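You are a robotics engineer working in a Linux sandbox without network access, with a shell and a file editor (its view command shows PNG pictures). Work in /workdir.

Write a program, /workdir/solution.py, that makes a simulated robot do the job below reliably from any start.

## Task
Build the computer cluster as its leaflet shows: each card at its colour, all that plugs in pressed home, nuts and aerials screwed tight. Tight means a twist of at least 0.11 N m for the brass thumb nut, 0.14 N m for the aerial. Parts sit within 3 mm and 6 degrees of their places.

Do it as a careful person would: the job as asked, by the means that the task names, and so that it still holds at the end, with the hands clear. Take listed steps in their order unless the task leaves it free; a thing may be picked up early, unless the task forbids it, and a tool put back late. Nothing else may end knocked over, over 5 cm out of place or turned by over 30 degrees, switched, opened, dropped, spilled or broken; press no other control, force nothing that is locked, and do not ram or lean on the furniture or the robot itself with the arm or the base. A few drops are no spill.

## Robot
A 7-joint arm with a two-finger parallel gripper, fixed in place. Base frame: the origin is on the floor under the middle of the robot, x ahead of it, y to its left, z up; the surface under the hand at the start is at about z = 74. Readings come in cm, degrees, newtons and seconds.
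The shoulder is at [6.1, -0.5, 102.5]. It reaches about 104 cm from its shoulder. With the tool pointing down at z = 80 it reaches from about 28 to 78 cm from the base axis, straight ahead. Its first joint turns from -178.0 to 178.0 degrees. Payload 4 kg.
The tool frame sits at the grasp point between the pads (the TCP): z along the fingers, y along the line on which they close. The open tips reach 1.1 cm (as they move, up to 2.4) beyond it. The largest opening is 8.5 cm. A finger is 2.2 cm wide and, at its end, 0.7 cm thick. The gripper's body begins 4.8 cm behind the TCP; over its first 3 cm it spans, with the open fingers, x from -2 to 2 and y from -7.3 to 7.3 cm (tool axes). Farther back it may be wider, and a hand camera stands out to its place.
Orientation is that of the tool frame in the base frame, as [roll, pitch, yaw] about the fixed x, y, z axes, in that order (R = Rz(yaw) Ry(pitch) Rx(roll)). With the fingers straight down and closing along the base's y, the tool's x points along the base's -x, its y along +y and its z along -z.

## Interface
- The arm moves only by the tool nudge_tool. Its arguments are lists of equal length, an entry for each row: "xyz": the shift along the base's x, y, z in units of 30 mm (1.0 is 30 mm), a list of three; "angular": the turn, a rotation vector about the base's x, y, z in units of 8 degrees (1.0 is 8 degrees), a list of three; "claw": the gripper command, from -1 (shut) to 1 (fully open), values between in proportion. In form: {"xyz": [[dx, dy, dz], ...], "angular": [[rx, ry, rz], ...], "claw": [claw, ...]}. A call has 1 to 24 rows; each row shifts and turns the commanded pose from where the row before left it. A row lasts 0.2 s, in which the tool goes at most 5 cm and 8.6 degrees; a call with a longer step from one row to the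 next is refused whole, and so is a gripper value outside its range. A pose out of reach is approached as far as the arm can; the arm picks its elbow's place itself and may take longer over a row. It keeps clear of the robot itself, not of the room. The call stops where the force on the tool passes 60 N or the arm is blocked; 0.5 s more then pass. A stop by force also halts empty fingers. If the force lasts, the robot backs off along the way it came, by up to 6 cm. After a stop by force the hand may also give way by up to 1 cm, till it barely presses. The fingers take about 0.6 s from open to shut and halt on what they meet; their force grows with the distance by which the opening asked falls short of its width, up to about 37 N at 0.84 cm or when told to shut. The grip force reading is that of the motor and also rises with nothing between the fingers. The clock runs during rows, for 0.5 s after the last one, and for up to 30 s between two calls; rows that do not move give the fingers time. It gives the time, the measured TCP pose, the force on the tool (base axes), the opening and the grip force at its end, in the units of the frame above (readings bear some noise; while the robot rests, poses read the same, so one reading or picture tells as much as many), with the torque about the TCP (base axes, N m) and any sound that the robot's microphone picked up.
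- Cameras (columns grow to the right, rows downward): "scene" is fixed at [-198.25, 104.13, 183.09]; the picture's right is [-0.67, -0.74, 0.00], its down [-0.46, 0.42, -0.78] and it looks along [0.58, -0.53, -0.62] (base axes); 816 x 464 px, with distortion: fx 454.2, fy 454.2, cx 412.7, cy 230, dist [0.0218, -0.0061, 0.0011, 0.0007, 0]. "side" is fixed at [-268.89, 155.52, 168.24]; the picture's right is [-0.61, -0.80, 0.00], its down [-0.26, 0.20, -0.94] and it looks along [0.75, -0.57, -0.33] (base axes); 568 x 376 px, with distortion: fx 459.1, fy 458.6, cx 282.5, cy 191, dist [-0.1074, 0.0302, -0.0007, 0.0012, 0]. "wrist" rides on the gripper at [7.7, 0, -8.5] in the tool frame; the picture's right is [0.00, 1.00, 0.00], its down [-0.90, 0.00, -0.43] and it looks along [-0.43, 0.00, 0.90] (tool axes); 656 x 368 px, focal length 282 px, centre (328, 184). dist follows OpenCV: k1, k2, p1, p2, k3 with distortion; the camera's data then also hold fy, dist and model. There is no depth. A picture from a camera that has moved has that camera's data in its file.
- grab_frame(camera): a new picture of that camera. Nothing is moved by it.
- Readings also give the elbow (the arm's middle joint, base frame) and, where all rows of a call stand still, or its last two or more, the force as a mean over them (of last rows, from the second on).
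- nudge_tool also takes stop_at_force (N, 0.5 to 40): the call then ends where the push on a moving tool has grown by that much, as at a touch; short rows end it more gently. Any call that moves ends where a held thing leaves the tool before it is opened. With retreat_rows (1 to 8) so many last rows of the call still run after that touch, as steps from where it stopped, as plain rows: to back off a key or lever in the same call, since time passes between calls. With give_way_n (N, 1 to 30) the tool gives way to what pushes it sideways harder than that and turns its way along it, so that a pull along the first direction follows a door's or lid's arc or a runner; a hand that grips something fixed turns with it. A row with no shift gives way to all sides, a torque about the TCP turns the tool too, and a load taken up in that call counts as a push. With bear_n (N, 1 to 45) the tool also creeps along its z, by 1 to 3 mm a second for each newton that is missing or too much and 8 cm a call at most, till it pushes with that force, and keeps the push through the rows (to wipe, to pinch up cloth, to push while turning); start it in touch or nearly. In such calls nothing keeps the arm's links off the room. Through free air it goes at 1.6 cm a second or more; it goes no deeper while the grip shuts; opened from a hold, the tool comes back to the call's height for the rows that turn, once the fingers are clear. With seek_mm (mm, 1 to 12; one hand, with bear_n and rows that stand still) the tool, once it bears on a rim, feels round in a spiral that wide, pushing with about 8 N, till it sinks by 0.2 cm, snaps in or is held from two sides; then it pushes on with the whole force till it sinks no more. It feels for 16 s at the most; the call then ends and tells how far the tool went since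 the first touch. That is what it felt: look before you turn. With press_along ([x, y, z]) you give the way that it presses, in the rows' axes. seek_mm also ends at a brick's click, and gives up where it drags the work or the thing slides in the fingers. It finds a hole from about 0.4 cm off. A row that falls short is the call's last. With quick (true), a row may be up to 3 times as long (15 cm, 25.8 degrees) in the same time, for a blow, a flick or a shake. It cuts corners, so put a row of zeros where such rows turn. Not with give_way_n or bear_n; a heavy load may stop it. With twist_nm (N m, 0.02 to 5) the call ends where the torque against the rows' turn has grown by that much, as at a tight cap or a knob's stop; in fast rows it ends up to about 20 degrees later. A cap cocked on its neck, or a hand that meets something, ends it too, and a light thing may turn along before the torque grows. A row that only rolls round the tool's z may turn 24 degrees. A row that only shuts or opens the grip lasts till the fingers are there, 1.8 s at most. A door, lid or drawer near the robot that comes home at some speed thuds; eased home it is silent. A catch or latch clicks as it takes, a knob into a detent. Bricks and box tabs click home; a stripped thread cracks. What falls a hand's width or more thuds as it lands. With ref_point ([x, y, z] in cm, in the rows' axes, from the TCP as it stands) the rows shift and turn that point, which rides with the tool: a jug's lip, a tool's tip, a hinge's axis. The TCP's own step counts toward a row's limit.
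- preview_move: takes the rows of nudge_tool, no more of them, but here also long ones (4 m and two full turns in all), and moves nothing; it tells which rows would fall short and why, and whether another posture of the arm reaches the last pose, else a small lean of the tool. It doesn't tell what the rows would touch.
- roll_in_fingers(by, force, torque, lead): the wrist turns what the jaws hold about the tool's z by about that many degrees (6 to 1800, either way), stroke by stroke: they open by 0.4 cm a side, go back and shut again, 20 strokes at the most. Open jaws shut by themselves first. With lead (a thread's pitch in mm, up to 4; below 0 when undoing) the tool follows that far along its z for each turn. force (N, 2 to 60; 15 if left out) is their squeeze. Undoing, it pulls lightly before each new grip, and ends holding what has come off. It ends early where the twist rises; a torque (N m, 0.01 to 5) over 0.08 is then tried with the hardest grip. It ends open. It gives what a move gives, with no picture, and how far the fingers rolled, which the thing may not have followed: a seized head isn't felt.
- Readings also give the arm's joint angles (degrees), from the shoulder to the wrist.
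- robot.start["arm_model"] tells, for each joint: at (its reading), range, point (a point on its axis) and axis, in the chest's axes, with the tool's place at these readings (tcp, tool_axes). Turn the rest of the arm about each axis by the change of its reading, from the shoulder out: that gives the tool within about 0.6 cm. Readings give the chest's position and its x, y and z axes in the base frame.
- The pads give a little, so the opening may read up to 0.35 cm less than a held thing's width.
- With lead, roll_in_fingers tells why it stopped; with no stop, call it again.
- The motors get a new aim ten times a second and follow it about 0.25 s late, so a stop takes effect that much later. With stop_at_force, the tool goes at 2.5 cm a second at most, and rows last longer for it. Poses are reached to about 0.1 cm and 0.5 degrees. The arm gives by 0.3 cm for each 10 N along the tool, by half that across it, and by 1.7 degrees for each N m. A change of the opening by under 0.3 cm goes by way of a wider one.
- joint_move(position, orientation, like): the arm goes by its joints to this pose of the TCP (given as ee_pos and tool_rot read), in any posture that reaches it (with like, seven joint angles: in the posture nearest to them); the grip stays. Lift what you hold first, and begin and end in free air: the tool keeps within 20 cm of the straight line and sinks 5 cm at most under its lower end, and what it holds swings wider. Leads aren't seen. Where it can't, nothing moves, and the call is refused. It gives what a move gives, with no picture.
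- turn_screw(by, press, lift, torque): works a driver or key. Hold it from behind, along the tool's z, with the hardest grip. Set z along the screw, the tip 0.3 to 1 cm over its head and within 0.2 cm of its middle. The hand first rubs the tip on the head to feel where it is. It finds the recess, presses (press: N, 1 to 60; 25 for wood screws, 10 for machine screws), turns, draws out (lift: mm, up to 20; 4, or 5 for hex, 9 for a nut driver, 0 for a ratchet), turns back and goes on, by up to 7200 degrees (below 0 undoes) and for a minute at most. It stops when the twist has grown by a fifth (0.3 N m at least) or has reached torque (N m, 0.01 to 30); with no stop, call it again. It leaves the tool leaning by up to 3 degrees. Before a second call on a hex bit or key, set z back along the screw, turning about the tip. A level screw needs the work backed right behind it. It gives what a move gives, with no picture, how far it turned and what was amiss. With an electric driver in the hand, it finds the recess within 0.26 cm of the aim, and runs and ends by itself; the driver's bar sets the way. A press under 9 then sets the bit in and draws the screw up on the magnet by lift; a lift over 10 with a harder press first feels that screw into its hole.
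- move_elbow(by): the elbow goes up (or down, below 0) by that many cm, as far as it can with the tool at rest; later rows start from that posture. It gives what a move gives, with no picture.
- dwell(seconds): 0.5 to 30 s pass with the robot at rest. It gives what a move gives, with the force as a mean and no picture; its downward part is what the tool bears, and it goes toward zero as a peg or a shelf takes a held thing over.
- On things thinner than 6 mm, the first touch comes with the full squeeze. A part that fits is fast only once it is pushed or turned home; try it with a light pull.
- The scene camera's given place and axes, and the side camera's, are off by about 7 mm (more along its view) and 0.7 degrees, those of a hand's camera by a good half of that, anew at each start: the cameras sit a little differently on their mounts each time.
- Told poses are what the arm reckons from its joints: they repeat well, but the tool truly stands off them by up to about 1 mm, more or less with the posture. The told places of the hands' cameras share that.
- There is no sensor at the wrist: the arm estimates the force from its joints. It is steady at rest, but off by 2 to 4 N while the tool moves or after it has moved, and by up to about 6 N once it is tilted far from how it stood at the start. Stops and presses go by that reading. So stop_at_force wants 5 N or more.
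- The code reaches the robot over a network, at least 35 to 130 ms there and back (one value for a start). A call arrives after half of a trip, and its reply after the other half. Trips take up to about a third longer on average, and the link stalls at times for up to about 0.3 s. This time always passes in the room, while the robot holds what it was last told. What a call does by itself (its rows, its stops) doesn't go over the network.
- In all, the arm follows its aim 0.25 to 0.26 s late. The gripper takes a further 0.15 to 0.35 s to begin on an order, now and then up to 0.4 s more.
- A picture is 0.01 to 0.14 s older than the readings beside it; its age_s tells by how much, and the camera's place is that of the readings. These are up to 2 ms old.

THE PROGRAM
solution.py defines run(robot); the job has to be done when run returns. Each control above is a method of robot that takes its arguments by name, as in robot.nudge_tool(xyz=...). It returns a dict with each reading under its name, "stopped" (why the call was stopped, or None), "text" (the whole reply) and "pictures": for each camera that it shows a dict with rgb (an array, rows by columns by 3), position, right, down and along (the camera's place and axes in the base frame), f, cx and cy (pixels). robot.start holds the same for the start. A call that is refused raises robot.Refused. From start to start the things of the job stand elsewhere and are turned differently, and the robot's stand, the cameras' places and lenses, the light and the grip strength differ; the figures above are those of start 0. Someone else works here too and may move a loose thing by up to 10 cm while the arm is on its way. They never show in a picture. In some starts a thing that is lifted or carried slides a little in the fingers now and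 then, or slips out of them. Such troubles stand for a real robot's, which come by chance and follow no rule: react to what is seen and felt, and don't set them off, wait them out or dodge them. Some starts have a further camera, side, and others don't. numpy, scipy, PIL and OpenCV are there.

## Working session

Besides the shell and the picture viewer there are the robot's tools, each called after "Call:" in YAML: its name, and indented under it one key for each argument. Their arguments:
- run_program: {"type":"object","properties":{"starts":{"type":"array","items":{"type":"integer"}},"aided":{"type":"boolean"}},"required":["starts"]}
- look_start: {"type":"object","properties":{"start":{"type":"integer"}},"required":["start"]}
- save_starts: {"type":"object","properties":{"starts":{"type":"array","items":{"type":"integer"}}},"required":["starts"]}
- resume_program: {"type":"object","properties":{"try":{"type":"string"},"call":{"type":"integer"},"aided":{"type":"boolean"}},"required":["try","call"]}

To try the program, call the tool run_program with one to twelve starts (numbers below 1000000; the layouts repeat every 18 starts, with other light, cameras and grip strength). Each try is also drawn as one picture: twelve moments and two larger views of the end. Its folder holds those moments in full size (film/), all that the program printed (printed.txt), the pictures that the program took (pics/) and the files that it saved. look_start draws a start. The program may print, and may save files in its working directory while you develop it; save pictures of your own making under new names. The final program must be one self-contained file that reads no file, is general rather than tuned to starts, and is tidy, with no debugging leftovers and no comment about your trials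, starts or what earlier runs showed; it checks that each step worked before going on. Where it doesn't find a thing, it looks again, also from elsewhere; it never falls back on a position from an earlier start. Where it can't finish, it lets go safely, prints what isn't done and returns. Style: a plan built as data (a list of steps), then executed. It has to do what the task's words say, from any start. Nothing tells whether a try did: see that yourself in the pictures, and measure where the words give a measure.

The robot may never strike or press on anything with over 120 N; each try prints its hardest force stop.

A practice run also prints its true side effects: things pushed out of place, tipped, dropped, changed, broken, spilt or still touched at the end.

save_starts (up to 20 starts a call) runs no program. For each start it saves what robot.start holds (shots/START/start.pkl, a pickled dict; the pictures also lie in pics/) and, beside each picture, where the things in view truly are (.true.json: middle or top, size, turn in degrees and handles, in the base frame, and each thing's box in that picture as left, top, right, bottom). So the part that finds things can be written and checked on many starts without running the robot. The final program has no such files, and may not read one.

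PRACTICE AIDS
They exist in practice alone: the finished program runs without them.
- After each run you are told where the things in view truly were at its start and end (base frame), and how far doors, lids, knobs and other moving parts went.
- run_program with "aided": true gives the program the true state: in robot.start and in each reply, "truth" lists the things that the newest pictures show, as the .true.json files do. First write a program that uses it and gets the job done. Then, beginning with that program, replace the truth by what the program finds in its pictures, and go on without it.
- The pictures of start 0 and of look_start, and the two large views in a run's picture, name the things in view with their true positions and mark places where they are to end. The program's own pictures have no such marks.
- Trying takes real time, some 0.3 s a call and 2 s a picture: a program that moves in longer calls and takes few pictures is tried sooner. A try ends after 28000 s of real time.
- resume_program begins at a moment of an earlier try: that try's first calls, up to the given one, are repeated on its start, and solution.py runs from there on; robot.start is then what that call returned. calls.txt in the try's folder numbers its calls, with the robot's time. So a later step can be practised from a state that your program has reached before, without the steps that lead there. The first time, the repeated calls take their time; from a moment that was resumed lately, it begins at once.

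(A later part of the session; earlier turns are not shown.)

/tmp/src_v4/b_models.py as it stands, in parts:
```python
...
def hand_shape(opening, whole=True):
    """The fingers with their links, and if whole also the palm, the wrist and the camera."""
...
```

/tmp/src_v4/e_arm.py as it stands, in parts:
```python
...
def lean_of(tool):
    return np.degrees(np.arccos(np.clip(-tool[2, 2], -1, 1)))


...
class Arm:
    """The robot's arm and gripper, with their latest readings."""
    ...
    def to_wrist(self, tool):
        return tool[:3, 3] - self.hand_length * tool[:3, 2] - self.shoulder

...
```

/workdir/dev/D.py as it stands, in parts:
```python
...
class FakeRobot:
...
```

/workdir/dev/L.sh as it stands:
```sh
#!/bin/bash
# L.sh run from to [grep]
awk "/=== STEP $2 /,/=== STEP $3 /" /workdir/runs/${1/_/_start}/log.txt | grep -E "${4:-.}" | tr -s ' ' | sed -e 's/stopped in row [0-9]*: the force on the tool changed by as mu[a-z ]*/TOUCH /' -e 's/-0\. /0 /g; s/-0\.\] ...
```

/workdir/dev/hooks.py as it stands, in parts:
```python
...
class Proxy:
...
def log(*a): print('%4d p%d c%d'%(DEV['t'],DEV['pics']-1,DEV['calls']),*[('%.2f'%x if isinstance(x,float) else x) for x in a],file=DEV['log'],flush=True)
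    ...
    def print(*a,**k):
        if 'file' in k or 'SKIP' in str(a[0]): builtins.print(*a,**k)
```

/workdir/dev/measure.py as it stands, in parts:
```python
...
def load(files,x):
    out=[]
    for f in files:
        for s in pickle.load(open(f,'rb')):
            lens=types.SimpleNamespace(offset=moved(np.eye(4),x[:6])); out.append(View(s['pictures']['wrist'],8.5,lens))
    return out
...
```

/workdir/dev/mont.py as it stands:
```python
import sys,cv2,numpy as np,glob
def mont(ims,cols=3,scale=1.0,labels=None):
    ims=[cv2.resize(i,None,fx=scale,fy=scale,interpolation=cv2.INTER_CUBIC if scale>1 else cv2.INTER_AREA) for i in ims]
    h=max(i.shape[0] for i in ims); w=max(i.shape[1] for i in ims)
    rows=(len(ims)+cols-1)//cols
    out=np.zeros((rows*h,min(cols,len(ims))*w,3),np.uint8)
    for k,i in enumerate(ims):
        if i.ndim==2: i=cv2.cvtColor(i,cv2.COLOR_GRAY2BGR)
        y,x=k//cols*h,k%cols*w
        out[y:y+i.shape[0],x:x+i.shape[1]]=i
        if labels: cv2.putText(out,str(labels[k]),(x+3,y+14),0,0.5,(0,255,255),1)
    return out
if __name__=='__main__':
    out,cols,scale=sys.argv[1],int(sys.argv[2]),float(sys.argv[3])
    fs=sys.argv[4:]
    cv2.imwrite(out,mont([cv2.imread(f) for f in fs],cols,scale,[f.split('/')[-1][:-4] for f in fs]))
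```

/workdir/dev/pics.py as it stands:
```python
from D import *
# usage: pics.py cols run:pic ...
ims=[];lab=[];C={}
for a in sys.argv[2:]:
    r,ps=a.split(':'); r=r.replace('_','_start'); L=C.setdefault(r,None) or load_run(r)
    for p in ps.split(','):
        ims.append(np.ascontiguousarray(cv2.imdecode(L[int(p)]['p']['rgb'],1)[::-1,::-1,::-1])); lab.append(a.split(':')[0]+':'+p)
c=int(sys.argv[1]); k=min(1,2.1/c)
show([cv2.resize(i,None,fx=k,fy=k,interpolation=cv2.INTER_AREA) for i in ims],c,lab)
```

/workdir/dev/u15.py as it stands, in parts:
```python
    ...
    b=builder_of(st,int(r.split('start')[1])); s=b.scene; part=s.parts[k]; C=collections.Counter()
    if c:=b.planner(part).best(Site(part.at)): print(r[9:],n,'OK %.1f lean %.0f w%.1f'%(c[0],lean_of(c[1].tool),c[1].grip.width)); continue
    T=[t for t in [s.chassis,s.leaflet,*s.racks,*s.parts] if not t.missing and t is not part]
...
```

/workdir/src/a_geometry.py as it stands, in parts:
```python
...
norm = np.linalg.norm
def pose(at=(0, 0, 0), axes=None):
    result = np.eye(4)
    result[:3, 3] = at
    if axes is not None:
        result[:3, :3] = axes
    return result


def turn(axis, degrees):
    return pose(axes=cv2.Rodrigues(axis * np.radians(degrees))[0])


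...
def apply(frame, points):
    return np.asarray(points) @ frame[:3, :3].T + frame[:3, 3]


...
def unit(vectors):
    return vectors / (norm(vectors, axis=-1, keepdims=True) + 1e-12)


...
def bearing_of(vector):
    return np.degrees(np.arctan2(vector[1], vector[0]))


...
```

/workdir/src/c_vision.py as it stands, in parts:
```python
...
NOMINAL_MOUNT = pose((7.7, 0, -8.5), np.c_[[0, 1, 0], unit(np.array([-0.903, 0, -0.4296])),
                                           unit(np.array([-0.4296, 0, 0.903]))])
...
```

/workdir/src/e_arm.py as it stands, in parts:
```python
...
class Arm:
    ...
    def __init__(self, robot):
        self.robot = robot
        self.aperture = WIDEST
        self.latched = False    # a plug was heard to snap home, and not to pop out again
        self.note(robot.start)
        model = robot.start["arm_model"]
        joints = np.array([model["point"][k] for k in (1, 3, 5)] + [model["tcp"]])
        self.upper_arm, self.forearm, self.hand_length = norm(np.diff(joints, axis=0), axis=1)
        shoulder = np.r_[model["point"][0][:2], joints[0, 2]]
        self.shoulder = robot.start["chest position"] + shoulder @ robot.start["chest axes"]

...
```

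```bash
cd /workdir/dev && ./L.sh 017_107 17 18 | cut -c1-220 | head -40; grep -n "no way" ../runs/017_start107/log.txt | head -3
```

```text
2205 p342 === STEP 17 aerial real 2931 cpu 335 mem 272
2205 p342 plan aerial cost .39 w1.2 grip [0 0. 5.95] lean0 roll-23 open3.0 c0.01 | lean0 roll86 open3.0 c0.00 goal [34.07 58.54]
2208 p343 follow aerial .65 d [-.07 -.11 0] [.2 0. 0] 
2208 p343 follow aerial .74 d [-.1 -.11 0] [.2 -.1 0.] 
2214 p343 gripped aerial 1.22 .97
2223 p344 unwind 18.93 65.33 [23.5, 76.5, -114.2, 62.5, -91.7, -117.4, 175.3]
2223 p344 SETBACK aerial it found no way there; nothing moved
2227 p345 imprint [0. 0. 0.] .09 .15 .20
2227 p345 held aerial .58 d [0. -.01 0.] [.1 0. 0] 
2232 p346 imprint [-.04 -.6 2.] .28 .28 .25
2232 p346 held aerial .55 d [-.07 -.02 -.04] [.1 -.6 0] 
2233 p346 before aerial [.03 -.01 1.74] 
2253 p349 inspect aerial .68 at [50. 25.95 78.45] [0. 0. 1.] d [0. 0. 0.] [0. 0. -57.4] [.68 .67]
2253 p349 plan aerial cost .38 w1.2 grip [0 0. 4.05] lean0 roll-2 open3.0 c0.00 | lean0 roll86 open3.0 c0.00 goal [34.07 58.54]
2262 p350 follow aerial .62 d [.1 .01 0] [0 0. .2] 
2268 p350 gripped aerial 1.22 1.11
2277 p351 unwind 17.80 59.43 [23.4, 79.3, -115.3, 69.1, -91.5, -117.3, 175.3]
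2277 p351 SETBACK aerial it found no way there; nothing moved
2282 p352 imprint [0. -.3 2.] .31 .31 .24
2282 p352 held aerial .37 d [-.02 0. 0.] [0 -.3 0] 
2286 p353 imprint [-.04 -.3 0.] .23 .23 .23
2286 p353 held aerial .38 d [-.01 -.02 -.04] [.1 0. 0] 
2288 p353 before aerial [-.05 .09 1.73] 
2307 p356 inspect aerial .67 at [50.05 26.02 78.45] [0 0 1.] d [0. 0 0] [0 0. -.2] [.67 .67]
2307 p356 plan aerial cost .38 w1.2 grip [0 0. 4.05] lean0 roll-1 open3.0 c0.00 | lean0 roll86 open3.0 c0.00 goal [34.07 58.54]
2316 p357 follow aerial .67 d [.05 .05 0] [0 0. -1.2] 
2322 p357 gripped aerial 1.22 1.11
2331 p358 unwind 17.67 59.63 [23.5, 79.3, -115.4, 68.9, -91.4, -117.3, 175.2]
2332 p358 SETBACK aerial it found no way there; nothing moved
2336 p359 imprint [0. 0. 0.] .16 .21 .18
2336 p359 held aerial .40 d [0 .06 0] [-.7 0 0.] 
2341 p360 imprint [0. -.3 1.] .35 .35 .27
2341 p360 held aerial .32 d [-.03 -.06 0.] [.7 -.3 0.] 
2343 p360 before aerial [-.02 -.02 1.71] 
2362 p363 inspect aerial .67 at [50.02 25.92 78.45] [0 0 1.] d [0. 0 0] [0 0. -.3] [.67 .67]
2362 p363 plan aerial cost .38 w1.2 grip [0 0. 4.05] lean0 roll-3 open3.0 c0.00 | lean0 roll86 open3.0 c0.00 goal [34.07 58.54]
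2370 p364 follow aerial .64 d [0 .07 0] [0 0. .4] 
2376 p364 gripped aerial 1.22 1.11
2385 p365 unwind 17.67 59.63 [23.8, 79.2, -115.2, 69.1, -91.2, -117.5, 175.0]
2386 p365 SETBACK aerial it found no way there; nothing moved
566:2223 p344 c1162 SETBACK aerial it found no way there; nothing moved
577:2277 p351 c1194 SETBACK aerial it found no way there; nothing moved
588:2332 p358 c1226 SETBACK aerial it found no way there; nothing moved
```

```bash
cd /workdir/dev && grep -n "unwind" ../runs/01[4567]*/log.txt | awk -F: '{print $1, $3}' | sed 's/..\/runs\///; s/\/log.txt//' | awk '{k=$1; c[k]++; if (c[k]<=3) print}' | cut -c1-150; python - <<'E'
import pickle
s=pickle.load(open('/workdir/shots/0/start.pkl','rb'))
for k,v in s['arm_model'].items(): print(k,v)
E
head -5 ../runs/017_start107/calls.txt | cut -c1-300
```

```text
014_start20  229 p25 c86 unwind 2.11 6.28 [5.1, 76.4, -87.8, 37.5, -97.9, -90.6, 175.6]
014_start24    7 p0 c5 unwind 8.11 9.44 [175.2, -40.1, 92.5, 91.8, 57.6, 84.7, 94.8]
015_start18 1049 p140 c458 unwind 17.96 24.43 [70.4, 18.3, -54.5, 113.7, 19.0, 74.1, -15.2]
015_start18 1051 p140 c460 unwind 23.15 61.30 [68.0, 17.6, -57.4, 112.2, 18.6, 76.6, -14.8]
015_start18 1053 p140 c462 unwind 23.16 61.30 [68.0, 17.6, -57.4, 112.2, 18.6, 76.6, -14.8]
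015_start21  970 p124 c459 unwind 3.06 3.62 [80.5, 23.6, -43.7, 122.0, 18.4, 55.9, -19.5]
015_start21  972 p124 c461 unwind 9.91 3.41 [65.9, 18.5, -61.0, 113.5, 15.0, 72.4, -17.3]
015_start21  974 p124 c463 unwind 10.37 3.44 [65.3, 17.8, -61.3, 113.0, 14.4, 73.2, -16.7]
015_start23  515 p103 c276 unwind 16.24 16.42 [74.8, 12.9, -35.2, 118.5, 10.7, 68.9, -6.8]
015_start23  517 p103 c278 unwind 16.49 16.49 [74.5, 12.3, -35.3, 117.7, 10.3, 70.1, -6.2]
015_start23  519 p103 c280 unwind 16.56 16.49 [74.4, 12.1, -35.4, 117.6, 10.2, 70.4, -6.0]
015_start24    7 p0 c5 unwind 8.34 9.50 [175.3, -40.5, 92.6, 91.2, 57.6, 85.5, 95.4]
015_start25  886 p122 c445 unwind 2.58 3.36 [82.6, 24.1, -42.4, 121.7, 18.3, 55.6, -19.9]
015_start25  888 p122 c447 unwind 9.04 3.12 [68.8, 19.9, -59.4, 113.6, 15.5, 71.6, -18.8]
015_start25  890 p122 c449 unwind 9.79 3.12 [68.0, 19.0, -59.8, 112.8, 14.7, 72.9, -17.9]
015_start29 1101 p158 c517 unwind 2.21 17.27 [60.1, 14.3, -37.3, 136.2, 2.3, 59.1, -17.5]
015_start29 1105 p159 c521 unwind 4.36 35.73 [64.0, 12.2, -32.2, 137.2, 0.5, 58.0, -13.0]
016_start24    7 p0 c5 unwind 8.30 9.31 [175.4, -43.1, 88.8, 91.7, 60.9, 88.4, 93.0]
016_start24 1180 p131 c519 unwind 6.01 4.36 [71.7, 15.2, -37.2, 127.3, 9.0, 53.2, -18.6]
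016_start24 1186 p132 c523 unwind 2.10 5.99 [53.3, 28.3, -23.8, 132.2, -27.3, 51.2, -29.5]
017_start102 1509 p273 c832 unwind 12.07 8.70 [78.2, 12.5, -21.5, 120.9, 4.6, 71.3, -8.7]
017_start102 1602 p298 c886 unwind 8.24 7.78 [66.8, 16.9, -35.3, 128.0, 9.6, 62.1, -13.5]
017_start102 1706 p325 c945 unwind 9.42 8.80 [73.9, 15.0, -26.1, 126.9, 6.8, 62.5, -9.8]
017_start103 1366 p225 c765 unwind 0.88 84.55 [52.2, 88.5, 121.8, 48.6, 95.0, -105.5, -175.1]
017_start104 2272 p399 c1265 unwind 8.16 7.88 [80.4, 14.6, -19.1, 128.2, 5.6, 61.7, -8.2]
017_start104 2376 p429 c1327 unwind 8.73 8.10 [66.0, 17.3, -36.4, 127.1, 9.9, 62.7, -14.2]
017_start104 2388 p431 c1334 unwind 17.58 109.82 [61.4, 21.9, -28.4, 139.1, 3.1, 55.2, -25.4]
017_start107 1992 p316 c1042 unwind 3.36 28.09 [59.8, 69.2, -87.9, 59.7, -101.7, -117.3, 175.5]
017_start107 2223 p344 c1161 unwind 18.93 65.33 [23.5, 76.5, -114.2, 62.5, -91.7, -117.4, 175.3]
017_start107 2277 p351 c1193 unwind 17.80 59.43 [23.4, 79.3, -115.3, 69.1, -91.5, -117.3, 175.3]
017_start108  405 p66 c208 unwind 9.99 7.80 [77.9, 11.3, -15.3, 125.2, -2.3, 65.5, -12.3]
017_start108  407 p66 c210 unwind 8.95 21.59 [76.6, 6.5, -15.5, 120.5, -3.3, 75.1, -11.0]
017_start108  409 p66 c212 unwind 7.39 7.70 [76.6, 6.5, -15.5, 120.5, -3.3, 75.1, -11.0]
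at [14.65, 1.54, -14.12, 89.37, 0.36, 89.15, 151.28]
range [[-175.0, 175.0], [-126.0, 126.0], [-175.0, 175.0], [2.0, 145.0], [-175.0, 175.0], [-117.0, 117.0], [-175.0, 175.0]]
point [[6.0, 0.0, -12.84], [6.14, -0.52, 0.0], [6.84, -0.99, 21.03], [7.08, -0.29, 42.07], [25.04, 10.3, 41.76], [34.32, 15.41, 41.6], [34.3, 15.43, 24.85]]
axis [[0.0, 0.0, 1.0], [-0.253, 0.9675, 0.0], [-0.026, -0.0068, -0.9996], [-0.4813, 0.8765, 0.0065], [-0.8764, -0.4813, 0.015], [-0.4814, 0.8765, 0.0002], [0.0003, -0.0001, 1.0]]
slides [False, False, False, False, False, False, False]
tcp [34.3, 15.43, 10.65]
tool_axes [[-1.0, -0.001, 0.0003], [-0.001, 1.0, 0.0001], [-0.0003, 0.0001, -1.0]]
1 5.2 s nudge_tool
2 5.3 s grab_frame
3 8.3 s nudge_tool
4 8.4 s grab_frame
5 10.6 s nudge_tool
```

```bash
cd /workdir/dev && cat > u16.py <<'E'
from D import *
import re
st=pickle.load(open('/workdir/shots/0/start.pkl','rb')); m=st['arm_model']
def fk(q):
    r=pose(m['tcp'],np.transpose(m['tool_axes']))
    for p,a,c in reversed(list(zip(m['point'],m['axis'],np.subtract(q,m['at'])))): r=pose(p)@turn(unit(np.array(a)),c)@pose(-np.array(p))@r
    return pose(st['chest position'])@r
arm=Arm(FakeRobot(0))
for f in sorted(glob.glob('../runs/01[4567]*/log.txt')):
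    n=0
    for l in open(f):
        if 'unwind' in l and n<3:
            n+=1; q=eval(l[l.index('['):]); t=fk(q); w=arm.to_wrist(t); c=apply(t,hand_shape(8.5).corners).reshape(-1,3)
            print(f[8:20],l.split()[4:6],'tcp',t[:3,3].round(0),'lean %.0f'%lean_of(t),'wrist',(w+arm.shoulder).round(0),'az %.0f r %.0f'%(bearing_of(w),norm(w)),'cam',(t@NOMINAL_MOUNT)[:3,3].round(0),'minx',c[c[:,0].argmin()].round(0))
E
python u16.py; for i in 0 6 12; do python -c "
import pickle;s=pickle.load(open('/workdir/shots/$i/start.pkl','rb'));print(s['joint angles'],s['ee_pos'],s['chest position'])"; done
```

```text
014_start20/ ['2.11', '6.28'] tcp [73. 26. 88.] lean 9 wrist [ 69.  24. 119.] az 21 r 69 cam [78. 30. 98.] minx [ 64.  23. 122.]
014_start24/ ['8.11', '9.44'] tcp [ 44.  31. 104.] lean 18 wrist [ 35.  30. 134.] az 46 r 52 cam [ 35.  31. 110.] minx [ 29.  30. 136.]
015_start18/ ['17.96', '24.43'] tcp [-1. 24. 96.] lean 17 wrist [ -8.  30. 126.] az 114 r 41 cam [ -6.  32. 102.] minx [-13.  31. 128.]
015_start18/ ['23.15', '61.30'] tcp [-1. 24. 97.] lean 17 wrist [ -8.  30. 127.] az 114 r 41 cam [ -6.  32. 103.] minx [-13.  31. 130.]
015_start18/ ['23.16', '61.30'] tcp [-1. 24. 97.] lean 17 wrist [ -8.  30. 127.] az 114 r 41 cam [ -6.  32. 103.] minx [-13.  31. 130.]
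015_start21/ ['3.06', '3.62'] tcp [-4. 23. 88.] lean 14 wrist [ -7.  30. 118.] az 114 r 36 cam [-8. 32. 95.] minx [-14.  32.  98.]
015_start21/ ['9.91', '3.41'] tcp [-4. 23. 96.] lean 14 wrist [ -8.  30. 126.] az 115 r 41 cam [ -8.  32. 103.] minx [-14.  32. 106.]
015_start21/ ['10.37', '3.44'] tcp [-4. 23. 97.] lean 14 wrist [ -8.  30. 127.] az 115 r 41 cam [ -8.  32. 103.] minx [-14.  32. 107.]
015_start23/ ['16.24', '16.42'] tcp [ 2. 22. 94.] lean 18 wrist [ -2.  31. 124.] az 105 r 38 cam [ -1.  32. 100.] minx [ -8.  32. 127.]
015_start23/ ['16.49', '16.49'] tcp [ 2. 22. 95.] lean 18 wrist [ -2.  31. 125.] az 105 r 39 cam [ -1.  32. 101.] minx [ -8.  32. 128.]
015_start23/ ['16.56', '16.49'] tcp [ 2. 22. 95.] lean 18 wrist [ -2.  31. 125.] az 105 r 39 cam [ -1.  32. 101.] minx [ -8.  32. 128.]
015_start24/ ['8.34', '9.50'] tcp [ 45.  30. 104.] lean 17 wrist [ 36.  30. 134.] az 46 r 53 cam [ 35.  30. 110.] minx [ 30.  30. 136.]
015_start25/ ['2.58', '3.36'] tcp [-4. 23. 88.] lean 14 wrist [ -8.  30. 118.] az 115 r 36 cam [-9. 32. 94.] minx [-14.  32.  98.]
015_start25/ ['9.04', '3.12'] tcp [-5. 23. 96.] lean 15 wrist [ -8.  30. 126.] az 116 r 41 cam [ -9.  32. 102.] minx [-15.  32. 105.]
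015_start25/ ['9.79', '3.12'] tcp [-5. 23. 96.] lean 15 wrist [ -8.  30. 126.] az 116 r 41 cam [ -9.  32. 103.] minx [-15.  32. 106.]
015_start29/ ['2.21', '17.27'] tcp [ 4. 10. 90.] lean 27 wrist [  5.  25. 117.] az 92 r 29 cam [ 5. 21. 94.] minx [-4. 12. 93.]
015_start29/ ['4.36', '35.73'] tcp [ 3. 10. 90.] lean 26 wrist [  5.  24. 117.] az 92 r 28 cam [ 5. 21. 94.] minx [-4. 12. 93.]
016_start24/ ['8.30', '9.31'] tcp [ 45.  31. 104.] lean 18 wrist [ 35.  30. 134.] az 46 r 52 cam [ 35.  30. 110.] minx [ 29.  30. 136.]
016_start24/ ['6.01', '4.36'] tcp [ 1. 21. 89.] lean 12 wrist [ -1.  28. 120.] az 103 r 33 cam [-1. 31. 96.] minx [-7. 24. 98.]
016_start24/ ['2.10', '5.99'] tcp [-3. 20. 88.] lean 41 wrist [ 15.  28. 111.] az 72 r 31 cam [ 7. 25. 89.] minx [-7. 24. 88.]
017_start102 ['12.07', '8.70'] tcp [ 4. 19. 94.] lean 24 wrist [  2.  31. 122.] az 97 r 37 cam [ 3. 29. 99.] minx [ -4.  23. 102.]
017_start102 ['8.24', '7.78'] tcp [ 5. 17. 90.] lean 23 wrist [  3.  29. 119.] az 96 r 33 cam [ 4. 27. 95.] minx [-3. 21. 98.]
017_start102 ['9.42', '8.80'] tcp [ 5. 17. 91.] lean 23 wrist [  3.  29. 119.] az 96 r 34 cam [ 4. 28. 96.] minx [-3. 22. 99.]
017_start103 ['0.88', '84.55'] tcp [67. 23. 88.] lean 26 wrist [ 62.  36. 115.] az 33 r 68 cam [73. 28. 96.] minx [ 56.  37. 118.]
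017_start104 ['8.16', '7.88'] tcp [ 5. 17. 90.] lean 24 wrist [  3.  29. 119.] az 97 r 33 cam [ 4. 27. 95.] minx [-3. 21. 98.]
017_start104 ['8.73', '8.10'] tcp [ 5. 17. 90.] lean 23 wrist [  3.  29. 119.] az 96 r 34 cam [ 4. 28. 95.] minx [-3. 21. 98.]
017_start104 ['17.58', '109.82'] tcp [ 5.  8. 87.] lean 34 wrist [  8.  25. 113.] az 84 r 27 cam [ 8. 18. 90.] minx [-2. 12. 90.]
017_start107 ['3.36', '28.09'] tcp [19. 53. 94.] lean 20 wrist [ 11.  60. 123.] az 85 r 64 cam [ 14.  62. 100.] minx [  5.  61. 126.]
017_start107 ['18.93', '65.33'] tcp [44. 43. 97.] lean 0 wrist [ 44.  43. 128.] az 48 r 63 cam [ 45.  50. 105.] minx [ 37.  42. 100.]
017_start107 ['17.80', '59.43'] tcp [42. 43. 95.] lean 0 wrist [ 42.  43. 126.] az 50 r 60 cam [ 42.  50. 103.] minx [34. 43. 98.]
017_start108 ['9.99', '7.80'] tcp [ 3. 18. 93.] lean 22 wrist [  5.  29. 121.] az 91 r 35 cam [ 5. 28. 97.] minx [-4. 20. 96.]
017_start108 ['8.95', '21.59'] tcp [ 3. 18. 97.] lean 22 wrist [  5.  29. 126.] az 91 r 37 cam [  5.  28. 102.] minx [ -4.  20. 100.]
017_start108 ['7.39', '7.70'] tcp [ 3. 18. 97.] lean 22 wrist [  5.  29. 126.] az 91 r 37 cam [  5.  28. 102.] minx [ -4.  20. 100.]
[14.7, 1.5, -14.1, 89.4, 0.4, 89.2, 151.3] [34.29, 15.43, 113.12] [0.0, 0.01, 102.47]
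[75.5, 12.3, 2.6, 76.3, -0.5, 91.5, 106.8] [17.26, 38.77, 113.42] [-0.0, 0.0, 102.48]
[93.0, 21.8, -1.2, 82.4, 0.5, 75.8, 85.6] [2.76, 45.9, 102.89] [-0.02, -0.0, 102.49]
```

View /workdir/start0/pics/000_scene.png

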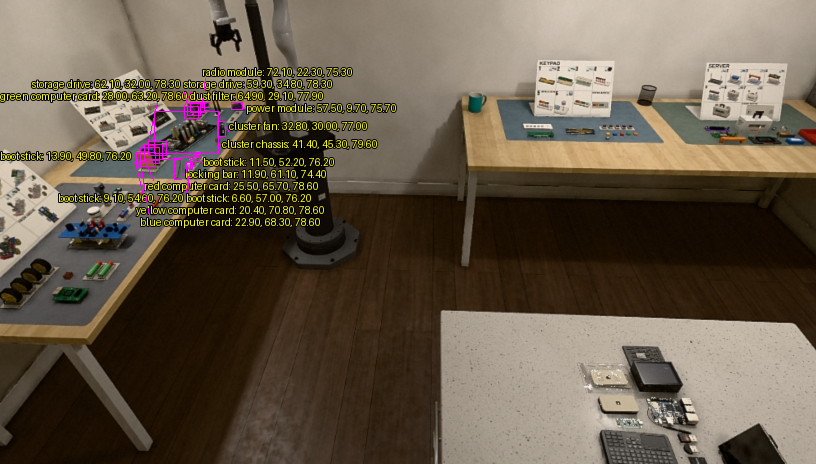

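```bash
cd /workdir/dev && ./L.sh 017_100 0 1 'plan|SETBACK|inspect|DROP|!|SKIP|seek' | head -40; echo; ./L.sh 017_105 2 3 'plan|SETBACK|inspect|DROP|!|SKIP' | head -24
```

```text
 95 p15 inspect chassis .69 at [41.56 49.4 79.42] [0. 0. 1.] d [.01 .01 -.03] [0. 0 0.] ERR [.06 .1 -.08] yaw0 tilt0/0 [.68 .69]
 102 p17 inspect power module .37 at [43.26 29.8 75.67] [0. 0 1.] d [0 .03 0] [0. 0 -.1] ERR [.16 .1 -.03] yaw0 tilt0/0 [.36 .37]
 102 p17 plan power module cost 1.79 w2.5 grip [0. 0. 1.66] lean0 roll42 open4.3 c0.02 | lean0 roll77 open3.0 c1.07 goal [33.06 47.84]
 117 p19 DROPPED [43.09, 29.88, 89.58]
 117 p19 SETBACK power module DROPPED
 142 p26 inspect power module .46 at [41.02 29. 75.27] [0 1. 0] d [0. 0. 0] [0 0 0] ERR [.02 .1 -.03] yaw0 tilt90/90 [.46 .46]
 142 p26 plan power module cost 5.11 w5.0 grip [0. .35 1.31] lean45 roll91 open6.8 c1.76 | lean45 roll-44 open6.8 c1.68 [0. 0. 1.] [22.68 44.13]
 195 p33 inspect power module .54 at [24.99 48.11 75.27] [0. 1. 0.] d [0. 0 0.] [0. 0. 0] ERR [.09 .11 -.03] yaw0 tilt90/90 [.01 .54 .47]
 195 p33 plan power module cost 5.82 w5.0 grip [0. .59 1.06] lean30 roll7 open5.8 c1.08 | lean60 roll101 open6.8 c3.08 [0. 0. 1.] [22.68 44.13]
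 244 p40 inspect power module .47 at [20.82 48.97 75.27] [0. 1. 0.] d [0 -.01 0.] [0. 0. 0.] ERR [.02 .07 -.03] yaw0 tilt90/90 [.01 .47 .41]
 244 p40 plan power module cost 6.12 w5.0 grip [0. -.23 1.54] lean30 roll11 open6.8 c0.93 | lean60 roll102 open6.8 c3.08 [0. 0. 1.] [22.68 44.13]
 288 p47 inspect power module .44 at [21.26 48.2 75.27] [0. 1. 0] d [0 0 0.] [0 0. -.1] ERR [.06 .1 -.03] yaw-1 tilt90/90 [.01 .44]
 288 p47 plan power module cost 6.00 w5.0 grip [0. .59 1.06] lean30 roll2 open5.8 c1.26 | lean60 roll101 open6.8 c3.08 [0. 0. 1.] [22.68 44.13]
 308 p49 SETBACK power module it cannot be put there as it is held
 333 p54 inspect power module .47 at [22.49 45.2 75.39] [.02 -.99 -.11] d [0 0 0] [0 0. 0] ERR [.09 .1 -.11] yaw-0 tilt96/96 [.09 .47]
 333 p54 plan power module cost 5.86 w5.0 grip [0. .59 1.06] lean36 roll16 open6.8 c1.12 | lean60 roll101 open6.8 c3.08 [0. 0. 1.] [22.68 44.13]
 384 p61 inspect power module .41 at [22.02 47.17 75.27] [0. 1. 0] d [0. 0. 0] [0 0. 0.] ERR [.02 .07 -.03] yaw0 tilt90/90 [.03 .41]
 384 p61 plan power module cost 5.37 w5.0 grip [0. -.35 1.31] lean45 roll-147 open6.8 c1.95 | lean45 roll-85 open6.8 c1.75 [0. 0. 1.] [22.68 44.13]
 432 p68 inspect power module .49 at [21.63 47.79 75.27] [0 1. 0] d [0. 0 0.] [0 0 0.] ERR [.03 .09 -.03] yaw0 tilt90/90 [.01 .49]
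 432 p68 plan power module cost 5.57 w5.0 grip [0. .44 1.66] lean30 roll23 open6.8 c0.79 | lean60 roll102 open6.8 c3.08 [0. 0. 1.] [22.68 44.13]
 481 p75 inspect power module .43 at [21.98 47.15 75.27] [0 1. 0.] d [-.01 0 0.] [0. 0 -.1] ERR [.08 .05 -.03] yaw-0 tilt90/90 [.03 .43]
 481 p75 plan power module cost 5.48 w5.0 grip [0. .59 1.06] lean30 roll8 open6.8 c0.74 | lean60 roll101 open6.8 c3.08 [0. 0. 1.] [22.68 44.13]
 524 p82 inspect power module .46 at [21.43 46.67 75.27] [0 1. 0] d [0 0 0.] [0 0 .1] ERR [.03 .07 -.03] yaw0 tilt90/90 [.04 .46]
 524 p82 plan power module cost 5.48 w5.0 grip [0. .59 1.06] lean30 roll7 open6.8 c0.74 | lean60 roll101 open6.8 c3.08 [0. 0. 1.] [22.68 44.13]
 557 p86 SETBACK power module it could not be turned upright
 571 p89 inspect power module .43 at [21.86 45.88 75.27] [0 1. 0] d [.01 0 0] [0 0 .3] ERR [.16 -.02 -.03] yaw1 tilt90/90 [.04 .43]
 571 p89 plan power module cost 5.48 w5.0 grip [0. .59 1.06] lean30 roll4 open6.8 c0.73 | lean60 roll101 open6.8 c3.08 [0. 0. 1.] [22.68 44.13]
 613 p96 inspect power module .45 at [22.02 46.75 75.27] [0 1. 0] d [0 0. 0] [0 0 0.] ERR [.02 .05 -.03] yaw-0 tilt90/90 [.04 .45]
 613 p96 plan power module cost 5.48 w5.0 grip [0. .59 1.06] lean30 roll8 open6.8 c0.74 | lean60 roll101 open6.8 c3.08 [0. 0. 1.] [22.68 44.13]
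 659 p103 inspect power module .39 at [21.62 47.22 75.27] [0 1. 0] d [0. -.01 0] [0 0 .1] ERR [.02 .12 -.03] yaw1 tilt90/90 [.02 .39]
 659 p103 plan power module cost 6.00 w5.0 grip [0. 0. 1.66] lean30 roll26 open6.8 c0.95 | lean60 roll102 open6.8 c3.08 [0. 0. 1.] [22.68 44.13]
 702 p110 inspect power module .43 at [21.45 46.76 75.27] [0. 1. 0] d [-.01 .01 0] [0 0 -.8] ERR [.05 .06 -.03] yaw0 tilt90/90 [.02 .43]
 702 p110 plan power module cost 5.69 w5.0 grip [0. .59 1.06] lean30 roll26 open6.8 c0.95 | lean60 roll101 open6.8 c3.08 [0. 0. 1.] [22.68 44.13]
 750 p117 inspect power module .43 at [20.99 46.45 75.27] [0. 1. 0] d [0. 0. 0] [0 0 .1] ERR [-.01 .15 -.03] yaw0 tilt90/90 [.05 .43]
 750 p117 plan power module cost 5.34 w5.0 grip [0. -.35 1.31] lean45 roll-142 open6.8 c1.92 | lean45 roll-85 open6.8 c1.75 [0. 0. 1.] [22.68 44.13]
 787 p121 SETBACK power module it could not be turned upright
 787 p121 SKIPPED the power module could not be put in

 331 p52 plan dust filter cost .56 w0.8 grip [0. 0 5.45] lean1 roll26 open2.6 c0.05 | lean0 roll-11 open2.6 c0.03 goal [35.73 45.95]
 344 p54 DROPPED [35.67, 45.91, 95.03]
 344 p54 SETBACK dust filter DROPPED
 378 p61 inspect dust filter .65 at [44.61 46.93 75.9] [-.96 .06 -.27] d [0. 0. 0] [0 0. 0] ERR [.01 .03 -.2] yaw4 tilt106/105 [.64 .57 .65 .57]
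 378 p61 plan dust filter cost 2.62 w6.0 grip [.48 0 3.63] lean4 roll14 open7.2 c0.36 | lean15 roll77 open7.8 c0.26 [1. 0. 0.] [29.14 46.2]
 429 p68 inspect dust filter .63 at [26.8 48.56 74.36] [1. 0. 0] d [0 -.01 -.02] [0 0 0.] ERR [0 .16 -.04] yaw4 tilt90/90 [.63]
 429 p68 plan dust filter cost 2.39 w6.0 grip [-.25 0 5.7] lean0 roll-114 open7.8 c0.17 | lean0 roll-23 open7.8 c0.01 [1. 0. 0.] [29.14 51.15]
 473 p75 inspect dust filter .63 at [26.8 48.77 74.36] [1. 0 0] d [-.01 0. -.02] [0. 0 0] ERR [0. .17 -.04] yaw-1 tilt90/90 [.63]
 473 p75 plan dust filter cost 2.41 w6.0 grip [-.25 0 5.7] lean0 roll-22 open7.8 c0.03 | lean0 roll-114 open7.8 c0.17 [1. 0. 0.] [29.14 46.2]
 520 p82 inspect dust filter .67 at [26.57 48.72 74.36] [1. 0. 0] d [0 0. -.02] [0 0 0.] ERR [.07 .12 -.04] yaw4 tilt90/90 [.67]
 520 p82 plan dust filter cost 2.39 w6.0 grip [-.25 0 5.7] lean0 roll-114 open7.8 c0.17 | lean0 roll-23 open7.8 c0.01 [1. 0. 0.] [29.14 51.15]
 563 p89 inspect dust filter .63 at [26.8 48.71 74.36] [1. 0 0] d [-.01 0. -.02] [0. 0 0.] ERR [.1 .11 -.04] yaw-3 tilt90/90 [.63]
 563 p89 plan dust filter cost 2.41 w6.0 grip [-.25 0 5.7] lean0 roll-23 open7.8 c0.02 | lean0 roll-114 open7.8 c0.17 [1. 0. 0.] [29.14 46.2]
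 599 p93 SETBACK dust filter it could not be turned upright
 609 p96 inspect dust filter .64 at [26.61 48.77 74.38] [1. 0. 0] d [-.01 0. -.01] [0 0 0.] ERR [.01 .07 -.02] yaw4 tilt90/90 [.64]
 609 p96 plan dust filter cost 11.28 w6.0 grip [-.49 0. 4.92] lean45 roll48 open7.2 c1.82 | lean45 roll-123 open7.2 c4.59 goal [35.73 45.95]
```

```bash
cd /workdir/dev && ./L.sh 017_100 0 1 | sed -n '14,42p'; python pics.py 3 017_100:27,28,29,30,31,32; grep -n "power" ../runs/014_start20/log.txt | head -20 | cut -c1-200
```

```text
 153 p27 follow power module .45 d [-.01 -.07 0] [0 0 -.7] ERR [.02 .04 -.03] yaw-1 tilt90/90
 161 p27 gripped power module 5.00 5.20
 170 p29 imprint [-.04 -.9 0.] .25 .25 .32
 170 p29 held power module .16 d [-.04 0 -.06] [0. -.9 0] ERR [0. .01 .05] yaw-0 tilt1/1
 174 p30 imprint [-.04 -1.8 0.] .25 .25 .32
 174 p30 held power module .18 d [-.04 0. -.02] [0. -.9 0] ERR [-.03 .04 .05] yaw-0 tilt1/1
 176 p30 before power module [.05 .01 1.77] ERR [-.07 .04 .04] yaw0 tilt0/2
 195 p33 inspect power module .54 at [24.99 48.11 75.27] [0. 1. 0.] d [0. 0 0.] [0. 0. 0] ERR [.09 .11 -.03] yaw0 tilt90/90 [.01 .54 .47]
 195 p33 plan power module cost 5.82 w5.0 grip [0. .59 1.06] lean30 roll7 open5.8 c1.08 | lean60 roll101 open6.8 c3.08 [0. 0. 1.] [22.68 44.13]
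 204 p34 follow power module .44 d [-.04 .02 0.] [0 0 -.1] ERR [.05 .13 -.03] yaw0 tilt90/90
 212 p34 gripped power module 5.00 5.20
 219 p36 imprint [-.08 .6 2.] .38 .38 .45
 219 p36 held power module .43 d [0. 0. -.07] [-.1 .6 0.] ERR [-.05 -.06 .17] yaw-0 tilt1/0
 223 p37 imprint [-.12 .6 2.] .45 .45 .41
 223 p37 held power module .44 d [0. 0. -.04] [.1 0 0] ERR [0. 0. .2] yaw-0 tilt0/1
 224 p37 before power module [-.01 -.02 1.74] ERR [-.03 .01 .21] yaw0 tilt0/1
 244 p40 inspect power module .47 at [20.82 48.97 75.27] [0. 1. 0.] d [0 -.01 0.] [0. 0. 0.] ERR [.02 .07 -.03] yaw0 tilt90/90 [.01 .47 .41]
 244 p40 plan power module cost 6.12 w5.0 grip [0. -.23 1.54] lean30 roll11 open6.8 c0.93 | lean60 roll102 open6.8 c3.08 [0. 0. 1.] [22.68 44.13]
 252 p41 follow power module .47 d [-.02 .01 0.] [0 0 0.] ERR [0 .07 -.03] yaw0 tilt90/90
 260 p41 gripped power module 5.00 5.20
 267 p43 imprint [-.08 .6 2.] .43 .43 .46
 267 p43 held power module .50 d [.01 0. -.07] [.2 .6 0] ERR [0. -.02 .27] yaw0 tilt1/0
 271 p44 imprint [-.08 .9 0.] .40 .40 .40
 271 p44 held power module .48 d [.04 0 .01] [.1 .3 0] ERR [.01 -.07 .28] yaw0 tilt0/1
 273 p44 before power module [-.02 .06 1.73] ERR [-.04 -.01 .21] yaw0 tilt0/1
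 288 p47 inspect power module .44 at [21.26 48.2 75.27] [0. 1. 0] d [0 0 0.] [0 0. -.1] ERR [.06 .1 -.03] yaw-1 tilt90/90 [.01 .44]
 288 p47 plan power module cost 6.00 w5.0 grip [0. .59 1.06] lean30 roll2 open5.8 c1.26 | lean60 roll101 open6.8 c3.08 [0. 0. 1.] [22.68 44.13]
 297 p48 follow power module .43 d [-.01 .02 0.] [0 0. .2] ERR [.05 .13 -.03] yaw-1 tilt90/90
 306 p48 gripped power module 5.00 5.20
8:  55 p13 c30 pocket power module 0.06 d [-0.09  0.27 -0.  ] [-0.1 -1.4  0.6] 
37:  55 p13 c30 spot power module 0.43 at [52.76 11.8  75.27] [ 0.  1. -0.] d [0. 0. 0.] [0. 0. 0.] 
43:  55 p13 c30 === STEP 0 power module real 619
45:  55 p13 c30 === STEP 0 power module real 620
46:  93 p15 c34 inspect power module 0.41 at [52.78 11.8  75.27] [0. 1. 0.] d [0.   0.01 0.  ] [-0.   0.   0.1]  [0.41 0.37 0.41 0.37]
47:  93 p15 c34 plan power module cost 7.95 w5.1 grip [0.   0.21 1.46] lean45 roll-147 open6.9 c1.94 | lean45 roll-7 open6.9 c4.25 True
48: 107 p16 c37 follow power module 0.43 d [ 0.03  0.05 -0.  ] [ 0.  -0.  -0.1] 
49: 116 p16 c40 gripped power module 5.10 5.20
50: 129 p17 c45 held power module 0.59 d [0.07 0.01 0.01] [0.1 0.2 0.3]  0.59
52: 136 p18 c48 held power module 0.57 d [ 0.09 -0.02 -0.06] [-0.4 -0.7 -0. ]  0.52
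54: 139 p18 c49 before power module [ 0.02 -0.01  1.47] 
55: 140 p18 c50 seek power module [0.01 0.04 1.16]  None None F [-1.5, 1.5, 1.1] w 5.20 j7 123.80 
56: 144 p18 c51 seek power module [-0.03 -0.01  0.05] it sank and bears again, or is held from t snap [-0.09, -0.06, -0.61] F [-1.8, 0.7, 1.5] w 5.20 j7 124.80 
58: 153 p19 c57 confirm power module 0.38 d [ 0.   -0.04 -0.13] [ 0.3  0.1 -0.1] 
```

View /workdir/v/a.png

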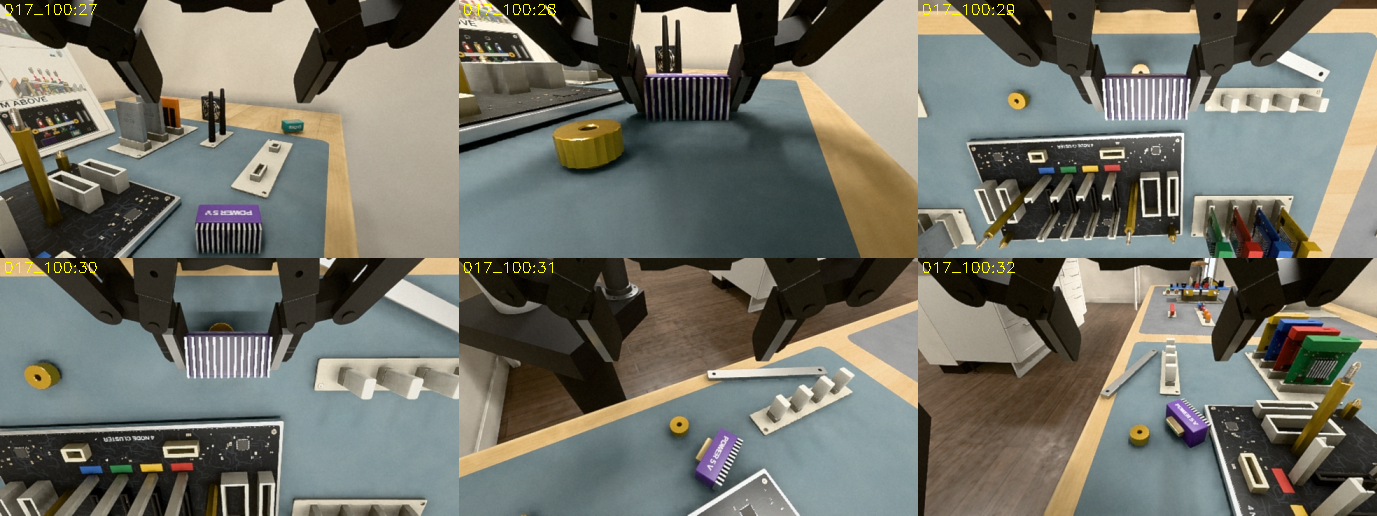

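```bash
cd /workdir/dev && P='plan|SETBACK|inspect|DROP|!|SKIP|seek|pressed|confirm|gripped'; ./L.sh 017_105 5 6 "$P" | head -16; echo; ./L.sh 017_108 7 8 "$P" | head -22; echo;  ./L.sh 017_108 4 6 "$P" | head -14
```

```text
 962 p150 plan drive cost 1.21 w0.8 grip [0. 0 6.25] lean0 roll23 open2.6 c0.01 | lean0 roll13 open1.3 c0.72 goal [52.79 29.37]
 970 p151 gripped drive .80 .80
 974 p153 DROPPED [52.95, 29.36, 87.7]
 974 p153 SETBACK drive DROPPED
1004 p160 inspect drive .58 at [44.55 15.96 74.39] [-1. 0. 0] d [0. .01 -.01] [0. 0 0] ERR [.05 .06 -.01] yaw-86 tilt90/90 [.57 .53 .58 .53]
1004 p160 plan drive cost 10.42 w5.4 grip [-.26 0. 5.55] lean30 roll-130 open7.2 c1.09 | lean60 roll-106 open7.2 c5.51 goal [52.78 29.34]
1020 p161 gripped drive 5.40 5.39
1035 p164 seek drive [-.03 .06 2.3] TOUCH - - F [.7, -1.0, .1] w 5.39 j7 -118.10 ERR [-.2 .2 -.01] yaw-0 tilt0/179
1047 p164 seek drive [-.18 .09 .12] it sank and bears again, or is held from t - [-.31, .16, -2.26] F [1.5, -3.0, 1.4] w 5.39 j7 -120.30 ERR [-.14 .22 .01] yaw-0 tilt2/17
1049 p164 seek drive [-.09 0. .08] - - F [-2.8, -2.6, 19.7] w 5.39 j7 -120.70 ERR [-.1 .17 .07] yaw-0 tilt3/178
1056 p165 confirm drive .56 d [0. .01 -.22] [-.1 .8 0.] ERR [.07 -.04 -.33] yaw-0 tilt1/180
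1069 p165 pressed drive -.01 - [-4.3, -4.2, 19.9]
1070 p165 SETBACK drive it is not home
1081 p168 inspect drive .57 at [52.82 29.32 78.88] [0. 0 1.] d [-6.85 -9.5 -1.72] [-68.1 58.9 -4.4] ERR [.02 .12 -.12] yaw0 tilt0/180 [.57 .54 .13 .11]
1081 p168 plan drive cost 1.93 w0.8 grip [0. 0 6.25] lean0 roll14 open1.3 c0.72 | lean0 roll14 open1.3 c0.72 goal [52.82 29.28]
1093 p169 gripped drive .80 .80

1072 p189 plan yellow card cost 3.30 w1.6 grip [0. 0. 7.65] lean8 roll-34 open2.4 c0.74 | lean7 roll-23 open2.1 c1.52 goal [40.57 46.53]
1080 p190 gripped yellow card 1.60 1.60
1080 p191 DROPPED [20.38, 70.31, 87.47]
1080 p191 SETBACK yellow card DROPPED
1114 p198 inspect yellow card .33 at [21.45 69.43 79.24] [-.06 .08 .99] d [-1.01 -.22 1.09] [6. -.7 -2.4] ERR [.65 -.57 -.26] yaw-1 tilt6/15 [.23 .2 .21 .33]
1114 p198 plan yellow card cost 4.18 w1.6 grip [0. .98 7.9] lean6 roll-33 open3.4 c1.27 | lean0 roll-21 open2.1 c0.73 goal [40.57 46.53]
1131 p199 gripped yellow card 1.60 1.64
1147 p202 seek yellow card [-.07 .08 -.3] - - F [.2, 1.5, -1.1] w 1.64 j7 -16.10 ERR [.33 -.76 -.19] yaw0 tilt0/13
1149 p202 seek yellow card [.14 .33 -.47] - - F [-4.6, -6.6, 30.9] w 1.64 j7 -15.50 ERR [.35 -.76 -.26] yaw0 tilt1/13
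1155 p203 confirm yellow card .18 d [.02 .01 -1.2] [-.2 3.5 .6] ERR [.58 -1.45 -.8] yaw1 tilt3/23
1161 p205 confirm yellow card .14 d [.01 .03 .17] [-.3 2.1 -.1] ERR [.53 -1.35 .58] yaw-0 tilt2/23
1173 p205 pressed yellow card -.53 - [-9.0, -6.2, 29.7]
1175 p205 SETBACK yellow card it is not home
1183 p208 inspect yellow card .64 at [40.27 47.58 78.84] [-.39 0 .92] d [0. 0 0.] [0 0 0] ERR [.07 -.12 -.06] yaw0 tilt23/23 [.23 .64 .55]
1183 p208 plan yellow card cost 2.30 w5.6 grip [.06 0 7.15] lean16 roll78 open7.4 c0.28 | lean7 roll65 open7.4 c0.18 goal [40.59 46.5]
1204 p212 inspect yellow card .51 at [40.27 47.58 78.9] [-.39 0. .92] d [0. 0. 0.] [0 0 0] ERR [.07 -.12 0] yaw0 tilt23/23 [.48 .44 .51 .44]
1204 p212 SETBACK yellow card it was not where it had been seen
1204 p212 plan yellow card cost 2.30 w5.6 grip [.06 0 7.15] lean16 roll78 open7.4 c0.29 | lean7 roll65 open7.4 c0.18 goal [40.59 46.5]
1229 p216 inspect yellow card .50 at [40.27 47.6 78.85] [-.39 0. .92] d [0. 0 0.] [0 0 0] ERR [.07 -.1 -.05] yaw0 tilt23/23 [.5 .43 .5 .43]
1229 p216 SETBACK yellow card it was not where it had been seen
1229 p216 SKIPPED the yellow card could not be put in

 490 p85 plan drive cost .46 w0.8 grip [0. 0 5.65] lean0 roll12 open2.6 c0.02 | lean0 roll-6 open2.6 c0.02 goal [48.55 33.8]
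 505 p86 gripped drive .80 .80
 509 p88 DROPPED [48.43, 33.94, 87.18]
 509 p88 SETBACK drive DROPPED
 580 p104 inspect drive .27 at [-.62 86.07 74.4] [-1. 0 0] d [6.43 -6.51 -.01] [0 0 .4] ERR [-48.22 52.67 -4.9] yaw18 tilt90/59 [.27 .22]
 580 p104 plan drive cost 8.28 w5.4 grip [-.49 0. 4.68] lean45 roll53 open7.2 c1.69 | lean45 roll40 open7.2 c1.67 [-1. 0. 0.] [23.62 39.47]
 602 p105 ! nudge_tool - stopped in row 1: the arm was blocked (hand on something out [-.2, 85.95, 77.5] [-.9, -1.3, 3.3] 7.24
 602 p105 SETBACK drive stopped in row 1: the arm was blocked (hand on something outside); the commanded pose is now the measured one
 602 p105 plan drive cost 8.28 w5.4 grip [-.49 0. 4.68] lean45 roll52 open7.2 c1.69 | lean45 roll40 open7.2 c1.67 [-1. 0. 0.] [23.62 39.47]
 624 p109 inspect drive .25 at [-.55 86.05 74.4] [-1. 0 0] d [6.67 -6.8 -.01] [0 0 -.3] ERR [-48.15 52.65 -4.9] yaw36 tilt90/59 [.25 .22]
 659 p116 inspect drive .28 at [8.32 80.49 74.4] [-1. 0. 0.] d [-.08 -.08 0.] [0. 0. 0.] ERR [-39.28 47.09 -4.9] yaw-33 tilt90/59 [.26 .28]
 659 p116 SETBACK drive it was not where it had been seen
 659 p116 plan drive cost 5.33 w5.4 grip [-.26 0. 7.45] lean30 roll-50 open7.2 c0.77 | lean30 roll30 open7.2 c0.75 [-1. 0. 0.] [23.62 39.47]
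 685 p120 inspect drive .23 at [9.74 81.92 74.39] [-1. 0 0] d [-.08 -.1 0] [0. 0 -.1] ERR [-37.86 48.52 -4.91] yaw-46 tilt90/59 [.2 .23]
```

```bash
cd /workdir/dev && P='plan|SETBACK|inspect|DROP|!|SKIP|seek|pressed|confirm|gripped'; ./L.sh 017_106 13 17 "$P" | grep -B4 -A3 'force on the tool\|TOUCH  \[' | head -16; echo; ./L.sh 017_104 10 11 "$P|follow" | head -12; echo;  ./L.sh 017_107 1 2 "$P|follow" | head -12
```

```text
1643 p292 inspect locking bar .67 at [30.34 20.04 74.39] [0. 0. 1.] d [0. 0. 0.] [0 0. 0] ERR [.14 .04 -.01] yaw0 tilt0/0 [.67 .67]
1643 p292 plan locking bar cost 1.94 w1.5 grip [0. 0 .14] lean0 roll-80 open3.3 c0.09 | lean0 roll-88 open3.3 c0.68 goal [40.78 32.3]
1649 p293 follow locking bar .86 d [-.01 .04 0] [0 0 .1] ERR [.13 .07 -.01] yaw0 tilt0/0
1656 p293 gripped locking bar 1.49 .00
1665 p295 inspect locking bar .71 at [26.33 27.08 74.38] [0 0 1.] d [0 0. -.01] [0 0 0] ERR [.03 .08 -.02] yaw-0 tilt0/0 [.01 .71]
1665 p295 SETBACK locking bar the fingers did not close on it as they should
1665 p295 plan locking bar cost 1.95 w1.5 grip [0. 0 .14] lean0 roll-85 open3.3 c0.10 | lean0 roll-88 open3.3 c0.68 goal [40.78 32.3]
1669 p296 follow locking bar .85 d [-.01 .05 0] [0 0 0.] ERR [.02 .13 -.02] yaw0 tilt0/0
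1677 p296 gripped locking bar 1.49 1.51
1681 p298 follow chassis .68 d [.03 -.01 0] [0 0. 0.] ERR [.1 .08 -.04] yaw-0 tilt0/0
1683 p299 follow chassis .68 d [-.01 .04 -.01] [0 0. 0.] ERR [.09 .12 -.04] yaw-0 tilt0/0
1689 p299 seek locking bar [-.05 .09 -.02] TOUCH - - F [-1.9, -.6, 3.4] w 1.48 j7 -72.00 ERR [.05 .12 -.18] yaw0 tilt0/1

 131 p22 inspect radio module .46 at [57.99 9.47 75.28] [0. 0 1.] d [0 0 0.] [0. 0. 0.] ERR [-.01 -.03 -.02] yaw-0 tilt0/0 [.46 .46]
 131 p22 plan radio module cost 1.93 w2.4 grip [0. 0. 1.66] lean0 roll-24 open4.2 c0.01 | lean0 roll86 open2.9 c1.05 goal [36.98 35.25]
 136 p23 follow radio module .62 d [.01 0. 0] [0 0 -.1] ERR [0 -.03 -.02] yaw-0 tilt0/0
 145 p23 gripped radio module 2.37 .00
 156 p25 inspect radio module .44 at [54.88 3.54 75.19] [0. 1. 0] d [0. 0 0.] [0. 0. 0] ERR [-.02 .04 -.01] yaw1 tilt90/90 [0. .44]
 156 p25 SETBACK radio module the fingers did not close on it as they should
 156 p25 plan radio module cost 5.41 w3.8 grip [0. -.19 1.06] lean45 roll-139 open5.5 c1.91 | lean45 roll87 open5.5 c1.75 [0. 0. 1.] [27.6 32.4]
 167 p26 follow radio module .42 d [-.03 .02 0] [0 0. -1.5] ERR [-.02 .04 -.01] yaw-1 tilt90/90
 175 p26 gripped radio module 3.75 3.80
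 216 p32 inspect radio module .57 at [27.29 32.37 75.28] [0 0 1.] d [0. 0 0] [0 0 0.] ERR [-.01 -.03 -.02] yaw-0 tilt0/0 [.56 .57]
 216 p32 plan radio module cost 1.94 w2.4 grip [0. 0. 1.66] lean0 roll33 open4.2 c0.01 | lean0 roll86 open2.9 c1.05 goal [36.98 35.25]
 225 p33 follow radio module .59 d [-.01 .03 0] [0 0 .7] ERR [-.02 0. -.02] yaw0 tilt0/0
```

```bash
cd /workdir/dev && python pics.py 4 017_106:254,255,256,257 017_102:183,184,185,186 017_102:261,262,263,264 017_108:310,311,312,313 017_101:74,75,76,77
```

```text
(no output)
```

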